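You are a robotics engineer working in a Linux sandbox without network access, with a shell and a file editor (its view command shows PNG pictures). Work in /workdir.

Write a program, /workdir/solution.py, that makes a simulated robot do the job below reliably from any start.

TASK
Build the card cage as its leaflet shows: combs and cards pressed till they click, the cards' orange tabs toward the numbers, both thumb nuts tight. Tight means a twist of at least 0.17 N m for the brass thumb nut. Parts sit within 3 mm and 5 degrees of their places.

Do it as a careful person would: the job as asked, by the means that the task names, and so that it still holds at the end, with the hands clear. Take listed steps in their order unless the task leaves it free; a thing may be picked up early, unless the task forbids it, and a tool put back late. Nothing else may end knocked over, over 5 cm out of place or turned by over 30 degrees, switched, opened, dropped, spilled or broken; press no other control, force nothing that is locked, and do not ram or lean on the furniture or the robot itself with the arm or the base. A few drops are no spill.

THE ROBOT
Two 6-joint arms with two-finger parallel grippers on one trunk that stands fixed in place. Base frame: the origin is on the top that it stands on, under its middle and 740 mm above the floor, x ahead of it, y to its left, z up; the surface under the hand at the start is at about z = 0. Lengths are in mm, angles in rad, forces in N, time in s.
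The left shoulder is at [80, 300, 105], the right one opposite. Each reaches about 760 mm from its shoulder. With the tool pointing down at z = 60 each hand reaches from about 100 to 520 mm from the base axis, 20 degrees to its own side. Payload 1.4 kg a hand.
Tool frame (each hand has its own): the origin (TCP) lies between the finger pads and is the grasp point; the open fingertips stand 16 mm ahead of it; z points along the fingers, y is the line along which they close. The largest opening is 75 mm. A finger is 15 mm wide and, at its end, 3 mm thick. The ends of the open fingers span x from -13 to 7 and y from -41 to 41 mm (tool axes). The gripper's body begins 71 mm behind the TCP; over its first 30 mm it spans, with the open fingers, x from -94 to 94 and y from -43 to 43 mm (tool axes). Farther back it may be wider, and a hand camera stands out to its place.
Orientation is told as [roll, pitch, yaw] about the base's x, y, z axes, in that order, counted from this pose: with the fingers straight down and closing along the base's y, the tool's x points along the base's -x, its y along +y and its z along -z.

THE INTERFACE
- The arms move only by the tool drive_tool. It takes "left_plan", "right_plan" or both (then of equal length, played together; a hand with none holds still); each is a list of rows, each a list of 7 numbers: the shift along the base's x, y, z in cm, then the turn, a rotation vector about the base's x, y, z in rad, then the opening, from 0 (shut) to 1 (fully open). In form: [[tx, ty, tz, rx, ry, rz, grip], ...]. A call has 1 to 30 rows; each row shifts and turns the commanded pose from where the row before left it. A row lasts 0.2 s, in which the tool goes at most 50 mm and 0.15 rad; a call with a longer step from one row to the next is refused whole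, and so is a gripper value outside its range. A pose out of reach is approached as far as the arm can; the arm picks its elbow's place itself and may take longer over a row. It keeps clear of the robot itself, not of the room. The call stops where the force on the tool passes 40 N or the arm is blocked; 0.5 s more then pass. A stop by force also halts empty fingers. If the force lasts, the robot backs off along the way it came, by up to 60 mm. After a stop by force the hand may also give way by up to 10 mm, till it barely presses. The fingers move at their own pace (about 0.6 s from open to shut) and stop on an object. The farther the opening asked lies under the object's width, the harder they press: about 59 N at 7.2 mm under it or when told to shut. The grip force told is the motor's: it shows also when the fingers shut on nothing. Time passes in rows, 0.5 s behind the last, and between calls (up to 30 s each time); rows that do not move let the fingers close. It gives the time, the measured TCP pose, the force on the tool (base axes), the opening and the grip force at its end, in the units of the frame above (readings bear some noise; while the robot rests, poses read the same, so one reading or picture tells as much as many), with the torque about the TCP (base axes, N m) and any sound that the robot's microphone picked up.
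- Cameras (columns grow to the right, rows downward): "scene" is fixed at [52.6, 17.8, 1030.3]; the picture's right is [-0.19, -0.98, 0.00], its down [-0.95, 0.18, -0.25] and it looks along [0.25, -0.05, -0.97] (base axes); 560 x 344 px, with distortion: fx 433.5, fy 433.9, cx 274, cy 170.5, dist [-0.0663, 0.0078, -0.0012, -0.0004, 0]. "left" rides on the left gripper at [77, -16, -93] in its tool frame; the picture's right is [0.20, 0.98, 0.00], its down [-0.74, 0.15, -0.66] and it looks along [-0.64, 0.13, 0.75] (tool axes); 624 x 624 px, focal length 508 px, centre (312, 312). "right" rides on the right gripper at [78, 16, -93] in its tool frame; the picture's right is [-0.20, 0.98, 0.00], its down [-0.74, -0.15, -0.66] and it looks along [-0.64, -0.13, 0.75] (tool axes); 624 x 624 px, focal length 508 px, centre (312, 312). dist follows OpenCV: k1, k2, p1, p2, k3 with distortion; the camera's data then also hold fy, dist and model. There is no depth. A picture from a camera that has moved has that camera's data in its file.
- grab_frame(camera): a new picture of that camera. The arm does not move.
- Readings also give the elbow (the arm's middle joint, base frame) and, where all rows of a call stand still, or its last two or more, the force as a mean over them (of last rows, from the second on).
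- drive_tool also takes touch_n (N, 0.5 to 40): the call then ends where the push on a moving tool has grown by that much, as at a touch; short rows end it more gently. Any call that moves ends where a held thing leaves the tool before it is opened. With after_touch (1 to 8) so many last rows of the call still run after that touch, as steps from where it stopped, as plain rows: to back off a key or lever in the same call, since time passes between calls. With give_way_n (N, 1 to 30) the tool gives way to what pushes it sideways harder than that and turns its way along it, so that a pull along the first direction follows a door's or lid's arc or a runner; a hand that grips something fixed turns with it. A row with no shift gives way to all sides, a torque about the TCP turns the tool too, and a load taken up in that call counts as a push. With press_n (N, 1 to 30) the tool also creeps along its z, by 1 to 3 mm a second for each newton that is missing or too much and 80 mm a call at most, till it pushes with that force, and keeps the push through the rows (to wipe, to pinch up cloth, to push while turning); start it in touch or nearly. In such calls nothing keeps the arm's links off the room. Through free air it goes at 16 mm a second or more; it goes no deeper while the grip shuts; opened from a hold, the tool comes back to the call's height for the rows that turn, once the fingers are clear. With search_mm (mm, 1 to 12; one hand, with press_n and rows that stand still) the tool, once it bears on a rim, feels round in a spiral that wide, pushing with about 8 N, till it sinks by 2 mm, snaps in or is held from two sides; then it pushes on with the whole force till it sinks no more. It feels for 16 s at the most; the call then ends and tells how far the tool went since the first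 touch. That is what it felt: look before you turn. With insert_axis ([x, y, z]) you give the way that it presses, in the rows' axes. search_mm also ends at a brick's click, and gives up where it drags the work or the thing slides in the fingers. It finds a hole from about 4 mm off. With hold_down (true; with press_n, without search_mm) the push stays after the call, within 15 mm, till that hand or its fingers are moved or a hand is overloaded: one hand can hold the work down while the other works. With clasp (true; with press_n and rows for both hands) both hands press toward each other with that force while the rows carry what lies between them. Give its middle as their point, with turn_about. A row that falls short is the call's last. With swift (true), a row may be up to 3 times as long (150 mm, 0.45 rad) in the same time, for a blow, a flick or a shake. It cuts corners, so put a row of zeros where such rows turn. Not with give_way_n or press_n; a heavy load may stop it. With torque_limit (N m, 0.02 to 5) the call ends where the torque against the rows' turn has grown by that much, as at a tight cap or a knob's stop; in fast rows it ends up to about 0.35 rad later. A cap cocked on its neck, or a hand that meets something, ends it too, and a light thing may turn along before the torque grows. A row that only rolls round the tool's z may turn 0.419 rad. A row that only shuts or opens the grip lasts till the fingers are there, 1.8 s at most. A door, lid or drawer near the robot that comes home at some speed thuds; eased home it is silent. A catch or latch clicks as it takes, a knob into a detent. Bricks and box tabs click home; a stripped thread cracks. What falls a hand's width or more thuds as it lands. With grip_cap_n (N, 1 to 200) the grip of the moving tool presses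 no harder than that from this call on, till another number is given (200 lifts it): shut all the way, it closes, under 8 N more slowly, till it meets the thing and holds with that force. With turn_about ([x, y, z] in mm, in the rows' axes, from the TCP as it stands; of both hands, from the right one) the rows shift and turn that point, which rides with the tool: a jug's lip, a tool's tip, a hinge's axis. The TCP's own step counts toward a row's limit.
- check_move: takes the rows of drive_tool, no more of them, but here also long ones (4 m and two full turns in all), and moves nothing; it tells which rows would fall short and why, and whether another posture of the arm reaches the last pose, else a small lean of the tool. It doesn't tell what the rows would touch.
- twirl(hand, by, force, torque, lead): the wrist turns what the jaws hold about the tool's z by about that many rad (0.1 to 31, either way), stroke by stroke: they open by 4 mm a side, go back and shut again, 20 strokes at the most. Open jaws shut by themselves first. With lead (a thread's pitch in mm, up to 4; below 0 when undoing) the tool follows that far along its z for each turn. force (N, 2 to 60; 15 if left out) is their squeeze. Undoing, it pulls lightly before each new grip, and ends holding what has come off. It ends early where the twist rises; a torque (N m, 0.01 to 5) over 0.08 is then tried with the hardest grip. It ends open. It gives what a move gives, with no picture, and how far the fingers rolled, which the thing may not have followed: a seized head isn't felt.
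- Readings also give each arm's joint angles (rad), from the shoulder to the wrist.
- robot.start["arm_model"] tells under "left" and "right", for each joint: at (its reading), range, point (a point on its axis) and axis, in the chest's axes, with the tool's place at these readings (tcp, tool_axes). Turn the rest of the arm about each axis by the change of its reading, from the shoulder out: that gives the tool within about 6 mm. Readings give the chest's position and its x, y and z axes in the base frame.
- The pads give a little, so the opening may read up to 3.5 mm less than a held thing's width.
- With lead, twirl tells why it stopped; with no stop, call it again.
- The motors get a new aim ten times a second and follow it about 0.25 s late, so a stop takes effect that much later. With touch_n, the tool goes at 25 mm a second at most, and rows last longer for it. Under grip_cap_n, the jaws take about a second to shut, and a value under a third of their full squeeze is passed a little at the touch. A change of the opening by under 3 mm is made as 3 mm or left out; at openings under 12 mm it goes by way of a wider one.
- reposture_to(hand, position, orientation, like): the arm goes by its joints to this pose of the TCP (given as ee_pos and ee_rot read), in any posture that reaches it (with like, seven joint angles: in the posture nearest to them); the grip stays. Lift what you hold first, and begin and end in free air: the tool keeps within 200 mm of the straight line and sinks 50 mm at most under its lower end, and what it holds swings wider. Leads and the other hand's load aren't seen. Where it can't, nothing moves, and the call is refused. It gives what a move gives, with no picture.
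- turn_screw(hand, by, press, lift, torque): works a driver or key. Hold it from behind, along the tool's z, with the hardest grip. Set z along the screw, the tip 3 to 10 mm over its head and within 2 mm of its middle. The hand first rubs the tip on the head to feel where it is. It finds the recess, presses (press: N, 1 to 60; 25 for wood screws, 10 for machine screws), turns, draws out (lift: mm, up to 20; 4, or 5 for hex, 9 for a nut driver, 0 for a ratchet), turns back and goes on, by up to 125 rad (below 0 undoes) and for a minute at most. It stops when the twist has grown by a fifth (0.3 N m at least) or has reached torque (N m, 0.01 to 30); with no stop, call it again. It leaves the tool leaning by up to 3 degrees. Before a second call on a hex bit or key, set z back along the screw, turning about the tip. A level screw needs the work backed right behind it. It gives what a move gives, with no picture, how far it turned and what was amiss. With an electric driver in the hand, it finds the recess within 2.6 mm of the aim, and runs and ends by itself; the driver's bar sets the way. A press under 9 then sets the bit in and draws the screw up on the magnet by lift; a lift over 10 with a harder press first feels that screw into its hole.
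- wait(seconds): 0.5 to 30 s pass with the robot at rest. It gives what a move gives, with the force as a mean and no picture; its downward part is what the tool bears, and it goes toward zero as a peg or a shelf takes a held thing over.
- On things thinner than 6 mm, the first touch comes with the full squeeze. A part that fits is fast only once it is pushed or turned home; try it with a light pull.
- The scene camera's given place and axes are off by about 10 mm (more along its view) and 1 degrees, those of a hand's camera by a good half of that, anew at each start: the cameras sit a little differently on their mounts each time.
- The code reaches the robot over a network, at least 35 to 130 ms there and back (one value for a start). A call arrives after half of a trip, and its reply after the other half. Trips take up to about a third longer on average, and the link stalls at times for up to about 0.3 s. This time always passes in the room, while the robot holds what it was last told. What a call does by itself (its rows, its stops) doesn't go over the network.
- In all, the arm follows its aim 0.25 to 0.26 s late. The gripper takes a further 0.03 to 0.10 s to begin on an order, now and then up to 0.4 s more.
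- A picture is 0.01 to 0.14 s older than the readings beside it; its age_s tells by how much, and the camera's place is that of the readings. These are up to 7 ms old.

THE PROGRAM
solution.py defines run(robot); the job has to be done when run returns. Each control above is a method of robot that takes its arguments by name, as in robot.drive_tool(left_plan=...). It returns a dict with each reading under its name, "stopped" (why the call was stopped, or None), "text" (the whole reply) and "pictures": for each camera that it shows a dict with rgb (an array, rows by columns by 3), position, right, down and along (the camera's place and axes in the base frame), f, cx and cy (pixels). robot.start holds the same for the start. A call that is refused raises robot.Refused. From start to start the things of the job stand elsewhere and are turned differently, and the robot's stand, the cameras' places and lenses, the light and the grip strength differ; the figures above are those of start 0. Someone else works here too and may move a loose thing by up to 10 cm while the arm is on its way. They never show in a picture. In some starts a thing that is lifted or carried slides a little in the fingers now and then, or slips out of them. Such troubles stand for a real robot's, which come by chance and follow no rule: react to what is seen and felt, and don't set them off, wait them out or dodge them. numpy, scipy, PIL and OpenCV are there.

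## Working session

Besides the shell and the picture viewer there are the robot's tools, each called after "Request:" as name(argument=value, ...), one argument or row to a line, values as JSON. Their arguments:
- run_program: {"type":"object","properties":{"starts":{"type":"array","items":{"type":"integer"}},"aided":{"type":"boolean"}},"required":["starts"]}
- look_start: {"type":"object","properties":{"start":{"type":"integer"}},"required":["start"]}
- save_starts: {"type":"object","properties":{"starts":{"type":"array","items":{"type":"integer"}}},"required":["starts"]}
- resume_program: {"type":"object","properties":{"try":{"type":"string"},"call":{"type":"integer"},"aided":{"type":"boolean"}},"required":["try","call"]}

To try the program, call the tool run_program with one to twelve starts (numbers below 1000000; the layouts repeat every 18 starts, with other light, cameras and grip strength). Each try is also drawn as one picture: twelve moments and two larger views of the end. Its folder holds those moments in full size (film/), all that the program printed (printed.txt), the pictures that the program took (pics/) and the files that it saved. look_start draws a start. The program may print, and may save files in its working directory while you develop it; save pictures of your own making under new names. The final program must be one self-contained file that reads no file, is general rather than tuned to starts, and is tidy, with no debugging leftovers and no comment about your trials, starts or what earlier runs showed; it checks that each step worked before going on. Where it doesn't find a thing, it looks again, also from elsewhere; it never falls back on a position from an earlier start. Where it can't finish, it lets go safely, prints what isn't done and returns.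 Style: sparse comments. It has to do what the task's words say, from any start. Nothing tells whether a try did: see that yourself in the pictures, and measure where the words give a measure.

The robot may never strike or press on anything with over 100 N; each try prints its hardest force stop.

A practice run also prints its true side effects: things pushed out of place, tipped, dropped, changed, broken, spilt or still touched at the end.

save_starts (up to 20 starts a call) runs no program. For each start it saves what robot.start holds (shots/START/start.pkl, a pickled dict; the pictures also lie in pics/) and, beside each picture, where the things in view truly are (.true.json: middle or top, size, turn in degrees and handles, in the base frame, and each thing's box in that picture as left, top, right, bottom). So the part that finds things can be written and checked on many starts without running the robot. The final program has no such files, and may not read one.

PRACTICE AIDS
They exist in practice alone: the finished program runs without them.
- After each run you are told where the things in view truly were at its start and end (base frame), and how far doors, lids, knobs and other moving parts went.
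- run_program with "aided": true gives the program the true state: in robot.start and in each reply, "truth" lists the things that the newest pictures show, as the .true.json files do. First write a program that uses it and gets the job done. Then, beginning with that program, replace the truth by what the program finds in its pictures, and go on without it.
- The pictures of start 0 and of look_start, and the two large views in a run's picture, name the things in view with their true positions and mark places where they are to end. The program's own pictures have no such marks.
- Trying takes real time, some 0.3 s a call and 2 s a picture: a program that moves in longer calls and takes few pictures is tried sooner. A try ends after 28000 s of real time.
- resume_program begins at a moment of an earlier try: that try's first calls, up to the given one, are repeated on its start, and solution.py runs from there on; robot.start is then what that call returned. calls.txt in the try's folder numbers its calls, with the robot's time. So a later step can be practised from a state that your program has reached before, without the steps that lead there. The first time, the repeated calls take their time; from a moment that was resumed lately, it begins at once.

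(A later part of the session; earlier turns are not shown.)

```bash
cd /workdir && cat lib/m_job.py
```

```text
# ---------------------------------------------------------------- the job

FORCES = (10, 16, 22, 26, 30, 34, 37, 40, 46)
TIGHT, LEAD = .3, .8
PATIENCE = 2000  # seconds for one step


def offset(part, goal):
    """How far a part is beside a goal, and how far above it."""
    d = at(inv(goal) @ part.M, part.kind.points) - part.kind.points
    return norm(d[:, :2]).max(), d[:, 2].mean()


def seated(part, goal):
    """Whether a part is home in its seat; counts it as the likeness nearest to it."""
    part.M = min((part.M @ like for like in part.kind.likes), key=lambda M: norm(gap(M, goal)[3:]))
    beside, above = offset(part, goal)
    upright = part.M[:3, 2] @ goal[:3, 2] > np.cos(.1)
    return beside < 3 and above < part.kind.seated and upright and part.clicked >= part.kind.clicks


def second_eye(cell, arm, part, goal, tools):
    """Sets the other arm's camera to watch a part and its seat from the side; gives the arms that see them."""
    def alike(C, q):
        return 2 * abs(C[:3, 2] @ mine) + 2 * (part.tries - 1) * RNG.random()

    corners, mine = box(*zip(part.shape.low, part.shape.high)), arm.camera(arm.q)[:3, 2]
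    rim = at(cell.cage.M, box((-48, 48), (-108, 108), [36]))
    points = np.vstack([at(part.M, corners), at(goal, corners[1::2]), rim])
    aimed = cell.aim(arm.other, points, 200, alike, ignore=[part], passing=[arm.solve(tool) for tool in tools])
    return [arm.other, arm] if aimed else [arm]


def follow(cell, eyes):
    if not locate(cell, *eyes):
        raise Trouble('the %s is not to be seen in the hand' % cell.part.name)


def line_up(cell, eyes, goal, within):
    arm = eyes[-1]
    for k in range(7):
        beside, above = offset(arm.held, goal)
        if beside < within * (1 + k / 8) and abs(above) < 2.2:
            return
        arm.glide(goal @ arm.G, 4, **({'touch_n': 10} if above > 5 else {}))
        arm.settle(goal @ arm.G, .6, at(inv(arm.G), arm.held.kind.points), 3)
        follow(cell, eyes)
    raise Trouble('the %s does not line up' % arm.held.name)


def enter(cell, eyes, goal):
    """Lowers a held part into its seat, centring it again where it meets a rim; tells whether it got in."""
    arm, part, misses = eyes[-1], cell.part, 0
    for _ in range(8):
        height = max(-3, offset(part, goal)[1] - 32)
        arm.glide(moved(goal, height * UP) @ arm.G, 2.5, touch_n=8)
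        follow(cell, eyes)
        beside, above = offset(part, goal)
        if above > part.kind.caught or beside > part.kind.play:
            misses += 1
            if misses == 3:
                return False
            arm.settle(moved(goal, (above - .3) * UP) @ arm.G, .5, at(inv(arm.G), part.kind.points), 3)
        elif above < 7.5:
            break
    return offset(part, goal)[1] < part.kind.caught


def press(arm):
    """Pushes a held part down ever harder, till it clicks; a first, slanting grip only starts it."""
    part = arm.held
    for force in FORCES[:1] if lean(arm.tool) > SLANT and not part.started else FORCES:
        if part.clicked or arm.push(force, at(part.M, np.mean(part.kind.points, 0)))['stopped']:
            break


def release(cell, eyes, goal):
    """Lets go of the part in work and looks where it stays."""
    arm, part = eyes[-1], cell.part
    relax(arm)
    let_go(arm, arm.hold.spare)
    views, others = [cell.observe(eye) for eye in eyes], cell.scenery(part)
    poses = [goal] + [moved(goal, max(0, offset(part, goal)[1]) * UP)] * (not part.clicked)
    part.M = max(poses, key=lambda M: np.subtract(*tally(part.shape, M, views, others)))
    for doubt in (spread(1.5, .015), spread(4, .08)):
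        cell.focus(part, doubt)
        if any([cell.sight(view, part) for view in views]) or part.clicked:
            return
    lose(cell, part)


def insert(cell, arm, goal):
    """Carries a held part to its seat, puts it in, lets go and checks it."""
    part, kind = arm.held, arm.held.kind
    hover = moved(goal, (kind.stages[0][0] + 10) * UP)
    arm.other.park()
    arm.other.open(75)
    arm.move(arm.solve(hover @ arm.G))
    eyes = second_eye(cell, arm, part, goal, [goal @ arm.G, back(goal @ arm.G, APPROACH)])
    cell.focus(part, SLID)
    follow(cell, eyes)
    room = room_for(arm, part, [arm.solve(moved(goal, 2 * UP) @ arm.G)], arm.width)
    if room < .5 or not ease(arm, [goal @ arm.G, hover @ arm.G], 0):
        raise Trouble('the %s has slid in the fingers' % part.name)
    for attempt in range(4):
        aim = moved(goal, RNG.normal(0, .3 * attempt, 3) * (1, 1, 0))
        for height, within in kind.stages[-1 if attempt else 0:]:
            line_up(cell, eyes, moved(aim, height * UP), within)
        if enter(cell, eyes, aim):
            break
        arm.glide(moved(arm.tool, 5 * UP), 3)
    else:
        raise Trouble('the %s does not go in' % part.name)
    if kind.clicks:
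        press(arm)
    else:
        relax(arm, 7)
    release(cell, eyes, goal)


def stroke(arm, nut, holds, hard):
    """Turns a nut briskly under a light grip, or slowly to the full twist; tells whether the twist ended it."""
    G = holds[0].G
    arm.settle(nut.M @ G, 1)
    arm.shut(200 if hard else 12)
    if not gripping(arm, holds[0]):
        raise Trouble('the fingers missed the nut')
    start, span = arm.tool @ inv(G), (len(holds) - 1) * 2 * PI / 48
    angles = np.linspace(0, min(span, .6), 30) if hard else np.linspace(0, span, len(holds))
    qs = [arm.solve(moved(start, -(LEAD * a / 2 / PI + .5) * UP) @ T(Rz(-a)) @ G) for a in angles]
    ended = arm.play(qs, torque_limit=TIGHT if hard else .12)['stopped'] or hard and arm.torque @ UP > TIGHT
    arm.open(holds[0].width + 10)
    return bool(ended)


def tighten(cell, nut, goal):
    """Runs a nut down its stud till it is snug, and then tightens it till it twice withstands the full twist."""
    nut.M = moved(goal, offset(nut, goal)[1] * UP)
    holds = turning_holds(cell, nut)
    arm, ended = holds[0].arm, 0
    arm.hold = holds[0]
    arm.other.park()
    arm.open(holds[0].width + 12)
    arm.move(arm.solve(back(nut.M @ holds[0].G, APPROACH)))
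    cell.observe(arm)
    arm.glide(back(nut.M @ holds[0].G, 18))
    for k in range(30 + 600 // len(holds)):
        if k % 3 == 0 or ended == 1:
            cell.focus(nut, spread([.5, .5, 1.5], .005))
            watch(cell, arm)
            nut.M = moved(goal, max(0, offset(nut, goal)[1]) * UP)
        ended = ended + 1 if stroke(arm, nut, holds, ended > 0) else 0
        if ended == 3:
            break
        behind = [hold for hold in holds if gap(arm.tool, nut.M @ hold.G)[5] < .05]
        arm.play([arm.solve(nut.M @ hold.G) for hold in holds[len(behind) - 1::-1]])
    withdraw(arm, APPROACH)
    if ended < 3 or offset(nut, goal)[1] > 2.5:
        raise Trouble('the nut does not get tight')


def choose(cell, spares, goals):
    """The one of some like parts that had best go in first."""
    def cost(order):
        places, total = [part.M for part in order], 0
        for part, goal in zip(order, goals):
            way = plan(cell, part, first_holds(cell, part), goal)
            total, part.M = total + (way.cost if way else 20), goal
        for part, M in zip(order, places):
            part.M = M
        return total

    known = [part for part in spares if part in cell.things]
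    return min(itertools.permutations(known), key=cost)[0] if len(known) > 1 else (known or spares)[0]


def rescue_nuts(cell):
    """Moves nuts into the open that the growing cage would shut in."""
    for nut in [thing for thing in cell.things if thing.kind is NUTS]:
        if nut.hemmed is None:
            nut.hemmed = hemmed_in(cell, nut)
        if nut.hemmed > 3 and (starts := [hold for hold in first_holds(cell, nut) if hold.cost < nut.hemmed - 1]):
            set_down(cell, nut, starts)


def persist(cell, action, attempts=10):
    begun = cell.time
    for left in range(attempts)[::-1]:
        try:
            return action()
        except (Trouble, cell.robot.Refused) as trouble:
            recover(cell)
            if not left or cell.time > begun + PATIENCE:
                raise Trouble(trouble) from None
            print('trying again:', trouble)


def fit(cell, part, goal):
    """Gets a part into its seat, from wherever it is."""
    if part not in cell.things:
        seek(cell, part)
        if seated(part, goal):
            return
    arm = fetch(cell, part, goal)
    part.tries += 1
    insert(cell, arm, goal)
    part.started = True
    if not seated(part, goal):
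        raise Trouble('the %s is not home yet' % part.name)


def do_step(cell, parts, k):
    name, shape, kind, seat = STEPS[k]
    if kind in (COMBS, CARD_KIND):
        with contextlib.suppress(Trouble):
            persist(cell, lambda: rescue_nuts(cell), 3)
    goals = [cell.cage.M @ step[3] for step in STEPS[k:] if step[0] == name]
    part = choose(cell, [part for part in parts if part.name == name and not part.done], goals)
    persist(cell, lambda: fit(cell, part, goals[0]))
    if kind is NUTS:
        persist(cell, lambda: tighten(cell, part, goals[0]), 3)
    part.M, part.done, cell.part = goals[0], True, None
    if kind is COMBS:
        cell.things.remove(part)
        cell.cage.shape = cell.cage.shape.joined(shape, seat)


def run(robot):
    cell, k = Cell(robot), 0
    try:
        parts = persist(cell, lambda: explore(cell), 3)
        for k in range(len(STEPS)):
            do_step(cell, parts, k)
    except (Trouble, robot.Refused) as trouble:
        print('Stopped: %s. Not done: %s.' % (trouble, ', '.join(step[0] for step in STEPS[k:])))
    for arm in cell.arms:
        with contextlib.suppress(Trouble, robot.Refused):
            if arm.held:
                set_down(cell, arm.held, first_holds(cell, arm.held), [arm.held.home])
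        with contextlib.suppress(Trouble, robot.Refused):
            arm.park()
```

```bash
cd /workdir && cat lib/l_handle.py
```

```text
# ---------------------------------------------------------------- handling parts

IN_HAND = spread([2.5, .7, 2.5], [.02, .04, .02])
SLID = spread([9, 1, 7], [.03, .15, .03])
AT_REST = spread([3, 3, 1.5], [.02, .02, .03])
CREEP = spread([.4, .1, .4], [.002, .005, .002])


def watch(cell, *arms):
    """Looks at the part in work with some arms' cameras; tells whether any saw it."""
    return any([cell.sight(cell.observe(arm), cell.part) for arm in arms])


def slid_to(shape, M, tool, views, others):
    """Where a held shape shows clearly better than at M, having slid or swung between the pads; or None."""
    (found, missed), rivals = tally(shape, M, views, others), lengthwise(shape, M)
    if found <= 3 * missed + 10:
        closing, axes = tool[:3, 1], np.kron(np.eye(2), tool[:3, :3])
        starts = [moved(M, by * unit(closing * closing[2] - UP)) for by in (0, 10, 20, 30)]
        starts += [pivot(rotv(by * closing), at(tool, FINGERTIP / 2)) @ M for by in (.25, -.25, .5, -.5)]
        doubt = axes @ spread([4, .7, 4], [.02, .1, .02]) @ axes.T
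        rivals += [refine(shape, N, doubt, views, others)[1] for N in starts]
    return better(shape, M, rivals, views, others)


def lose(cell, part):
    for arm in cell.arms:
        arm.held = None
    cell.things.remove(part)
    cell.part = None
    raise Trouble('the %s is not where it was' % part.name)


def inspect(cell, points, arms):
    """Close views of some points, from several sides."""
    middle, views = points.mean(0), []
    for arm in sorted(arms, key=lambda arm: -middle[1] * SIGN[arm.side]):
        while len(views) < 3 and (view := cell.glance(arm, points, 140 + norm(points - middle).max(), views)):
            views.append(view)
    return views


def seek(cell, part):
    """Looks for a part round its last known place, and then all over the table."""
    cell.things, cell.part = [thing for thing in cell.things if thing is not part], None
    for arm in cell.arms:
        arm.park()
        arm.open(75)
    low, high = patch(cell, y=(-365, 420))
    rounds, views, best = [((low, high), 3), ((low, high), 5)], [], (0, None)
    size = norm(part.shape.high - part.shape.low) / 2

    def around(M, reach):
        middle = np.clip(at(M, part.shape.middle)[:2], low, high)
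        return np.maximum(middle - reach, low), np.minimum(middle + reach, high)

    if part.M is not None:
        rounds = [(around(part.M, size + 70), 2), (around(part.M, size + 150), 3)] + rounds
    for k, (corners, times) in enumerate(rounds):
        quality, M = hunt(cell, part, cell.scan(*corners, times, views), *corners)
        if quality > .25:
            views += inspect(cell, at(M, part.shape.balls[::4, :3]), cell.arms)
            best = max(best, hunt(cell, part, views, *around(M, size + 40), hints=[M]), key=first)
        if best[0] > .66 - .08 * k:
            sunk = max(0, -at(best[1], part.shape.corners)[:, 2].min())
            part.M, part.fresh, part.doubtful = moved(best[1], sunk * UP), True, True
            return cell.add(part)
    raise Trouble('the %s is nowhere to be seen' % part.name)


def examine(cell, part):
    """Holds a part up before the other hand's camera, to find anew how it sits in the fingers."""
    arm, part.doubtful = cell.holder(part), False
    arm.other.park()
    arm.other.open(75)
    arm.move(ik(arm.side, T(Rz(-.6 * SIGN[arm.side]) @ DOWN @ Ry(-.6), [250, 110 * SIGN[arm.side], 230])))
    views = [cell.observe(arm), *inspect(cell, at(part.M, part.shape.balls[::4, :3]), [arm.other])]
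    reach = norm(part.shape.high - part.shape.low) / 2 + 25
    low, high = part.centre - reach, part.centre + reach
    quality, M = hunt(cell, part, views, low[:2], high[:2], np.arange(low[2], high[2], 4))
    pads = np.array([[*at(arm.tool, FINGERTIP / 2), 0]])
    if quality > .5 and box_distances(pads, [(M @ N, half) for N, half in part.shape.bulk]) < 12:
        if better(part.shape, part.M, [M], views, cell.scenery(part)) is not None:
            relabel(arm, inv(M) @ arm.tool)
    cell.focus(part, IN_HAND)
    locate(cell, arm)


def drag(cell, part):
    """Shoves a part, or presses on it and draws it, toward the open table; tells whether there was a way to."""
    shove = part.kind is NUTS and way_to_shove(cell, part)
    way = shove or not stand_of(cell, part) and way_to_drag(cell, part)
    if not way:
        return False
    (arm, tools), (width, depth, force) = way, (FORK, 0, 0) if shove else (0, 10, 8)
    arm.other.park()
    arm.open(width)
    arm.move(arm.solve(moved(tools[0], LIFT * UP)))
    planned = part.centre
    cell.focus(part, AT_REST)
    watch(cell, arm)
    tools = [moved(tool, part.centre - planned) for tool in tools]
    arm.glide(moved(tools[0], 10 * UP))
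    arm.settle(moved(tools[0], 10 * UP))
    if arm.glide(moved(tools[0], -depth * UP), 2, touch_n=5)['stopped']:
        for _ in range(2):
            arm.push(force, at(arm.tool, FINGERTIP))
    height, swept = gap(arm.tool, tools[0])[2], []
    for tool in tools[3::3] + tools[-1:] * 2:
        stopped = arm.glide(moved(tool, height * UP), 5, touch_n=16)['stopped']
        swept.append(moved(part.M, gap(arm.tool, tools[0])[:3] * (1, 1, 0)))
        if stopped:
            break
    for _ in range(3):
        arm.push(0, at(arm.tool, FINGERTIP))
    arm.glide(moved(arm.tool, LIFT * UP))
    boxes = [(M @ N, half) for M in swept for N, half in part.shape.bulk]
    shifted = [part] + [thing for thing in cell.things if thing.kind is NUTS and thing is not part and not thing.done
                        and box_distances(np.array([[*thing.centre, 0]]), boxes) < 18]
    course = [part.centre + gap(tool, tools[0])[:3] for tool in tools]
    part.M, part.misses = swept[len(swept) // 2], []
    for thing in shifted:
        seek(cell, thing)
    part.snags += course[norm(course - part.centre).argmin() + 2:][:1]
    return True


def gripping(arm, hold):
    return max(.2, hold.width - 5) < arm.width < hold.width + 5


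def check_grip(cell, arm):
    if not gripping(arm, arm.hold):
        lose(cell, arm.held)


def locate(cell, *eyes):
    """Finds anew how a held part sits between the fingers."""
    part, arm = cell.part, cell.holder(cell.part)
    check_grip(cell, arm)
    cell.cov[PART, PART] += CREEP
    views = [cell.observe(eye) for eye in eyes]
    if (M := slid_to(part.shape, part.M, arm.tool, views, cell.scenery(part))) is not None:
        relabel(arm, inv(M) @ arm.tool)
        cell.focus(part, IN_HAND)
    views.sort(key=lambda view: -np.subtract(*tally(part.shape, part.M, [view], cell.scenery(part))))
    if any([cell.sight(view, part) for view in views]):
        return True
    cell.focus(part, IN_HAND)
    return any([cell.sight(view, part) for view in views])


def reach_for(cell, part, hold):
    """Brings open fingers round a part, guided by their camera, and shuts them."""
    arm, stand, planned = hold.arm, stand_of(cell, part), part.M

    def goal(away=0):
        return back(part.M @ hold.G @ hold.askew, away)

    def advance(away, step):
        stopped = arm.glide(goal(away), step, touch_n=12)['stopped']
        if stopped and gap(goal(away), arm.tool)[:3] @ arm.tool[:3, 2] > 2.5:
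            raise Trouble('the hand met something')

    part.misses.append((arm, goal()))
    arm.open(hold.width + hold.spare)
    arm.move(arm.solve(goal(APPROACH)))
    if cell.holder(part):
        cell.forget(arm.slack, spread(4, .012))
    else:
        cell.focus(part, AT_REST)
    shown = cell.shown(arm.camera(arm.q), at(part.M, part.shape.balls[:, :3]), cell.scenery(part) + arm.covers())
    trusted, part.fresh = part.fresh or cell.holder(part) or shown.mean() < .3, False
    seen = cell.sight(view := cell.observe(arm), part)
    if seen and not trusted:
        seen = better(part.shape, part.M, lengthwise(part.shape, part.M), [view], cell.scenery(part)) is None
    if not (seen or trusted) or not cell.holder(part) and norm(gap(part.M, planned)[:3]) > 12:
        lose(cell, part)
    if stand:
        stand.M = part.M
    advance(18, 5)
    arm.settle(goal(18))
    if not (watch(cell, arm) or seen) and cell.holder(part) and len(part.misses) < 3:
        raise Trouble('the other hand does not see the %s' % part.name)
    arm.settle(goal(18), 1)
    advance(1.5, 4)
    arm.settle(goal(), 1, tries=2)
    if hold.width > EDGEWISE and arm.glide(goal(-8), 1.5, touch_n=6)['stopped']:
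        for _ in range(2):
            arm.push(6, at(arm.tool, FINGERTIP))
    arm.shut(25 if hold.width > EDGEWISE else 200)


def seize(cell, part, hold):
    arm = hold.arm
    arm.other.park()
    reach_for(cell, part, hold)
    if not gripping(arm, hold):
        lose(cell, part)
    deeper = at(inv(part.M @ hold.G), arm.tool[:3, 3])[2] * (hold.width > EDGEWISE)
    arm.held, arm.hold, arm.G, part.home = part, hold, hold.G @ T(p=deeper * UP), part.M
    cell.focus(part, IN_HAND)


def take(cell, part, hold):
    arm, height = hold.arm, rise(cell, part)
    seize(cell, part, hold)
    part.clicked = False
    arm.glide(moved(arm.tool, 12 * UP), 3)
    arm.glide(moved(arm.tool, (height - 12) * UP))
    locate(cell, arm)
    part.misses, part.snags, part.tries = [], [], 0


def let_go(arm, spare):
    arm.held = None
    arm.open(arm.hold.width + spare)
    withdraw(arm, APPROACH)


def withdraw(arm, by):
    """Backs the fingers off as far as the arm can, up to some length."""
    for length in (by, by * .7, by * .4):
        if ease(arm, [back(arm.tool, length)], -.02):
            arm.glide(back(arm.tool, 10), 3)
            arm.glide(back(arm.tool, length - 10))
            return


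def hand_over(cell, part, q, hold):
    giver, taker = cell.holder(part), hold.arm
    taker.park()
    giver.move(q)
    locate(cell, giver)
    reach_for(cell, part, hold)
    if not gripping(taker, hold):
        raise Trouble('the other hand missed the %s' % part.name)
    taker.held, taker.hold, taker.G, part.misses = part, hold, hold.G, []
    let_go(giver, 20)
    giver.park()
    cell.focus(part, IN_HAND)
    locate(cell, taker)


def relabel(arm, G):
    """Counts a held part as the likeness of itself that G holds."""
    arm.G, arm.held.M = G, arm.tool @ inv(G)


def relax(arm, force=3):
    """Leaves just a light, straight push on a held part."""
    for _ in range(4):
        arm.push(force, arm.held.centre)
        if norm(arm.force - force * UP) < 5:
            break


def set_down(cell, part, starts, preferred=()):
    """Puts a part on the open table, picking it up first if need be: in a steady pose, or else as it comes."""
    def ending(hold, place):
        return best_hold(hold.arm, part, place, Grasp(0, hold.G, hold.width), LIFT, (14, 8))

    starts = (starts or ways_to_take(cell, part, 2))[:4]
    if not starts:
        cell.things.remove(part)  # it may lie otherwise than it seemed
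        raise Trouble('no hand gets at the %s' % part.name)
    steady = [*preferred, *free_places(cell, part, part.kind.lies)]
    if not cell.holder(part):
        take(cell, part, next((hold for place in steady for hold in starts if ending(hold, place)), starts[0]))
    hold, = first_holds(cell, part)
    arm, M = hold.arm, T(DOWN @ Ry(-.2)) @ inv(hold.G)
    lowest = min(at(M, part.shape.corners)[:, 2].min(), -19)
    rough = free_places(cell, part, [moved(M, -at(M, part.shape.middle) * (1, 1, 0) - lowest * UP)])
    for k, place in enumerate(steady + rough):
        if end := ending(hold, place):
            break
    else:
        raise Trouble('no place for the %s' % part.name)
    relabel(arm, end.G)
    arm.move(arm.solve(moved(place, 30 * UP) @ arm.G))
    locate(cell, arm)
    arm.settle(moved(place, 20 * UP) @ arm.G)
    arm.glide(moved(place, -3 * UP) @ arm.G, 3, touch_n=7)
    relax(arm)
    let_go(arm, end.spare)
    part.M, part.hemmed = T(place[:3, :3], [*part.M[:2, 3], place[2, 3]]), None
    if k >= len(steady):
        seek(cell, part)


def fetch(cell, part, goal):
    """Gets a part into a hand that can put it at a goal; gives that arm."""
    for _ in range(10):
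        arm = cell.holder(part)
        if arm and part.doubtful:
            examine(cell, part)
        starts, dear = first_holds(cell, part), 6 - 1.5 * len(part.misses)
        if part.kind is NUTS:  # it tips over when dragged
            starts, dear = starts or ways_to_take(cell, part, len(NUTS.likes)), np.inf
        if not arm and all(hold.cost > dear for hold in starts) and drag(cell, part):
            continue
        way = None if arm and part.tries > 2 else plan(cell, part, starts, goal)
        if not way:
            set_down(cell, part, starts)
        elif not arm:
            take(cell, part, way.first)
        elif way.meeting:
            hand_over(cell, part, *way.meeting)
        else:
            relabel(arm, way.last.G)
            arm.hold = way.last
            return arm
    raise Trouble('no hold on the %s will do' % part.name)


def recover(cell):
    """Frees both hands after a mishap."""
    for arm in cell.arms:
        if arm.held and not gripping(arm, arm.hold):
            with contextlib.suppress(Trouble):
                lose(cell, arm.held)
    for arm in sorted(cell.arms, key=lambda arm: bool(arm.held)):
        with contextlib.suppress(Trouble):
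            if arm.held:
                arm.held.doubtful = True
                for _ in range(6):
                    if arm.clearance([arm.q], load=arm.load).min() < 10:
                        arm.glide(moved(arm.tool, 20 * UP), 4, touch_n=20)
            elif arm.clearance([arm.q]).min() < 12:
                if not arm.grip:
                    arm.open(arm.width + 10)
                withdraw(arm, APPROACH)
```

```bash
cd /workdir && ls runs/065_start211 && wc -l runs/065_start211/calls.txt && grep -n "left the tool" runs/065_start211/calls.txt | cut -c1-250; tail -5 runs/065_start211/calls.txt | cut -c1-300; ls runs/065_start211/pics | tail -5; cat dev/raw.py
```

```text
calls.txt
film
film.png
pics
printed.txt
solution.py
927 runs/065_start211/calls.txt
923 1759.6 s grab_frame
924 1764.2 s grab_frame
925 1773.3 s drive_tool
926 1776.4 s drive_tool
927 1782.1 s drive_tool
983_right.png
985_right.json
985_right.png
986_left.json
986_left.png
"raw.py RUN cols size callno..: the pictures taken at or just before those calls"
import sys,glob,os,cv2,numpy as np
sys.path.insert(0,'/workdir/dev'); from show import tile
F=sorted(glob.glob('/workdir/runs/%s/pics/*.png'%sys.argv[1]),key=lambda p:int(os.path.basename(p).split('_')[0]))
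ims=[[p for p in F if int(os.path.basename(p).split('_')[0])<=int(n)][-1] for n in sys.argv[4:]]
tile([np.ascontiguousarray(cv2.imread(p)[::-1,::-1]) for p in ims],int(sys.argv[2]),int(sys.argv[3]),labels=[os.path.basename(p) for p in ims])
```

```bash
cd /workdir && sed -n '640,927p' runs/065_start211/calls.txt | awk '{printf "%s:%s:%s ", $1,$2,substr($4,1,1)}'; echo; ls runs/065_start211/pics/*.png | xargs -n1 basename | sort -n | tail -130 | tr '\n' ' '; cat runs/065_start211/pics/986_left.json
```

```text
640:1134.8:g 641:1140.4:d 642:1141.5:d 643:1144.0:d 644:1144.2:g 645:1146.2:d 646:1147.1:d 647:1147.2:g 648:1148.2:d 649:1149.6:d 650:1150.5:d 651:1151.5:d 652:1153.1:d 653:1154.6:d 654:1154.7:g 655:1156.4:d 656:1158.3:d 657:1159.7:d 658:1161.7:d 659:1161.8:g 660:1165.2:d 661:1165.3:g 662:1171.2:d 663:1171.3:g 664:1174.2:d 665:1174.3:g 666:1180.2:d 667:1180.4:g 668:1184.5:d 669:1184.6:g 670:1188.9:d 671:1189.1:g 672:1196.4:d 673:1200.1:d 674:1200.2:g 675:1202.3:d 676:1203.2:d 677:1204.0:d 678:1205.0:d 679:1205.9:d 680:1206.0:g 681:1207.0:d 682:1207.8:d 683:1209.5:d 684:1210.3:d 685:1212.2:d 686:1213.8:d 687:1215.5:d 688:1216.9:d 689:1217.0:g 690:1223.1:d 691:1223.2:g 692:1226.8:d 693:1226.9:g 694:1232.9:d 695:1233.0:g 696:1235.8:d 697:1236.0:g 698:1245.2:g 699:1253.2:d 700:1257.1:d 701:1257.2:g 702:1260.2:d 703:1267.2:d 704:1267.3:g 705:1269.6:d 706:1270.5:d 707:1270.7:g 708:1272.3:d 709:1274.0:d 710:1279.7:d 711:1280.9:d 712:1284.9:d 713:1285.0:g 714:1288.5:d 715:1288.6:g 716:1294.5:d 717:1294.7:g 718:1297.5:d 719:1297.6:g 720:1306.1:g 721:1314.2:d 722:1318.1:d 723:1318.2:g 724:1321.2:d 725:1329.6:d 726:1331.8:d 727:1332.0:g 728:1334.3:d 729:1335.2:d 730:1335.3:g 731:1337.0:d 732:1338.7:d 733:1345.2:d 734:1346.5:d 735:1350.4:d 736:1350.5:g 737:1354.0:d 738:1354.2:g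 739:1360.1:d 740:1360.2:g 741:1362.9:d 742:1363.0:g 743:1371.3:g 744:1379.1:d 745:1383.1:d 746:1383.2:g 747:1386.0:d 748:1393.4:d 749:1394.4:d 750:1394.6:g 751:1396.9:d 752:1397.8:d 753:1398.0:g 754:1399.0:d 755:1400.4:d 756:1401.3:d 757:1402.3:d 758:1403.4:d 759:1404.8:d 760:1406.5:d 761:1409.9:d 762:1410.0:g 763:1419.0:d 764:1419.8:g 765:1424.4:d 766:1424.6:g 767:1428.3:d 768:1428.5:g 769:1433.7:d 770:1433.8:g 771:1436.1:d 772:1436.2:g 773:1441.7:g 774:1449.6:d 775:1455.8:d 776:1456.7:g 777:1463.2:d 778:1463.3:g 779:1467.1:d 780:1467.2:g 781:1472.3:d 782:1472.4:g 783:1474.7:d 784:1474.8:g 785:1480.3:g 786:1488.1:d 787:1494.0:d 788:1494.7:g 789:1496.5:d 790:1497.3:d 791:1498.2:d 792:1499.0:d 793:1499.2:g 794:1501.0:d 795:1501.9:d 796:1502.8:d 797:1503.7:d 798:1503.8:g 799:1506.4:d 800:1507.2:d 801:1508.1:d 802:1508.2:g 803:1511.3:d 804:1511.4:g 805:1514.4:d 806:1515.3:d 807:1516.2:d 808:1517.9:d 809:1518.0:g 810:1520.6:d 811:1521.5:d 812:1522.3:d 813:1524.0:d 814:1524.1:g 815:1526.7:d 816:1528.5:d 817:1528.6:g 818:1531.0:d 819:1531.9:d 820:1532.7:d 821:1534.1:d 822:1534.3:g 823:1536.7:d 824:1537.5:d 825:1538.6:d 826:1539.8:d 827:1540.0:g 828:1542.5:d 829:1543.3:d 830:1544.2:d 831:1545.0:d 832:1545.1:g 833:1548.5:d 834:1548.6:g 835:1551.1:d 836:1551.9:d 837:1552.7:d 838:1554.3:d 839:1554.4:g 840:1557.0:d 841:1557.8:d 842:1558.7:d 843:1560.4:d 844:1560.6:g 845:1563.3:d 846:1564.9:d 847:1565.0:g 848:1566.1:d 849:1567.0:d 850:1567.8:d 851:1569.2:d 852:1569.4:g 853:1572.0:d 854:1573.3:d 855:1573.5:g 856:1576.3:d 857:1578.2:d 858:1582.8:d 859:1583.0:g 860:1588.6:d 861:1588.7:g 862:1594.8:d 863:1595.0:g 864:1598.0:d 865:1598.2:g 866:1603.5:g 867:1628.4:d 868:1629.4:d 869:1629.6:g 870:1633.4:d 871:1633.5:g 872:1638.8:d 873:1638.9:g 874:1641.1:d 875:1641.2:g 876:1646.7:g 877:1655.8:d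 878:1657.2:d 879:1660.8:d 880:1662.4:d 881:1665.8:d 882:1666.7:d 883:1667.5:d 884:1668.4:d 885:1669.8:d 886:1670.7:d 887:1671.6:d 888:1673.2:d 889:1674.7:d 890:1680.4:d 891:1683.4:d 892:1683.5:g 893:1687.2:d 894:1687.4:g 895:1693.4:d 896:1693.6:g 897:1695.8:d 898:1696.0:g 899:1701.2:g 900:1713.4:d 901:1714.8:d 902:1718.2:d 903:1719.7:d 904:1723.1:d 905:1724.6:d 906:1727.3:d 907:1728.2:d 908:1729.6:d 909:1731.3:d 910:1733.1:d 911:1735.0:d 912:1736.2:d 913:1737.1:d 914:1743.3:d 915:1744.6:d 916:1747.1:d 917:1747.2:g 918:1750.9:d 919:1751.0:g 920:1757.1:d 921:1757.3:g 922:1759.4:d 923:1759.6:g 924:1764.2:g 925:1773.3:d 926:1776.4:d 927:1782.1:d 
559_left.png 562_right.png 563_left.png 565_right.png 566_left.png 575_right.png 576_left.png 580_left.png 583_left.png 590_left.png 593_right.png 594_left.png 599_right.png 600_left.png 605_right.png 606_left.png 608_right.png 609_left.png 614_right.png 615_left.png 620_right.png 621_left.png 627_right.png 628_left.png 633_right.png 634_left.png 637_right.png 638_left.png 644_right.png 645_left.png 649_right.png 655_right.png 664_right.png 668_left.png 669_right.png 673_left.png 674_right.png 680_left.png 681_right.png 683_left.png 684_right.png 693_left.png 694_right.png 698_right.png 701_right.png 708_right.png 713_right.png 715_right.png 718_right.png 720_right.png 722_right.png 724_right.png 726_right.png 729_right.png 735_right.png 744_right.png 746_right.png 748_left.png 751_left.png 753_left.png 754_right.png 757_right.png 760_left.png 763_left.png 769_right.png 771_left.png 773_left.png 775_left.png 776_right.png 780_right.png 784_left.png 787_left.png 793_right.png 795_left.png 797_left.png 799_left.png 800_right.png 804_right.png 808_left.png 811_left.png 820_left.png 822_left.png 824_left.png 826_right.png 828_right.png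 830_right.png 831_left.png 835_left.png 837_left.png 839_right.png 841_right.png 843_right.png 844_left.png 847_left.png 852_left.png 857_left.png 861_left.png 863_left.png 868_left.png 873_left.png 876_left.png 882_left.png 887_left.png 892_left.png 894_left.png 899_left.png 904_left.png 907_left.png 912_left.png 915_left.png 919_left.png 921_right.png 923_right.png 925_right.png 926_left.png 930_left.png 932_right.png 934_right.png 936_right.png 937_left.png 953_left.png 955_right.png 957_right.png 959_right.png 960_left.png 979_left.png 981_right.png 983_right.png 985_right.png 986_left.png {"position": [144.7, 163.3, 264.6], "right": [0.422, 0.9013, -0.0986], "down": [0.2648, -0.0185, 0.9642], "along": [0.8671, -0.4329, -0.2464], "f": 507.8, "cx": 312.0, "cy": 312.0, "age_s": 0.033}
```

```bash
cd /workdir && python3 dev/raw.py 065_start211 5 330 708 713 715 718 720 722 724 726 729 735 744 746 748 751 753 754 757 760 763 769 && cp tmp/a.png tmp/b1.png && python3 dev/raw.py 065_start211 5 330 771 773 775 776 780 784 787 793 795 797 799 800 804 808 811 820 822 824 826 828 && cp tmp/a.png tmp/b2.png && python3 dev/raw.py 065_start211 5 330 830 831 835 837 839 841 843 844 847 852 857 863 876 892 907 915 921 923 925 926  && cp tmp/a.png tmp/b3.png
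```

```text
(no output)
```

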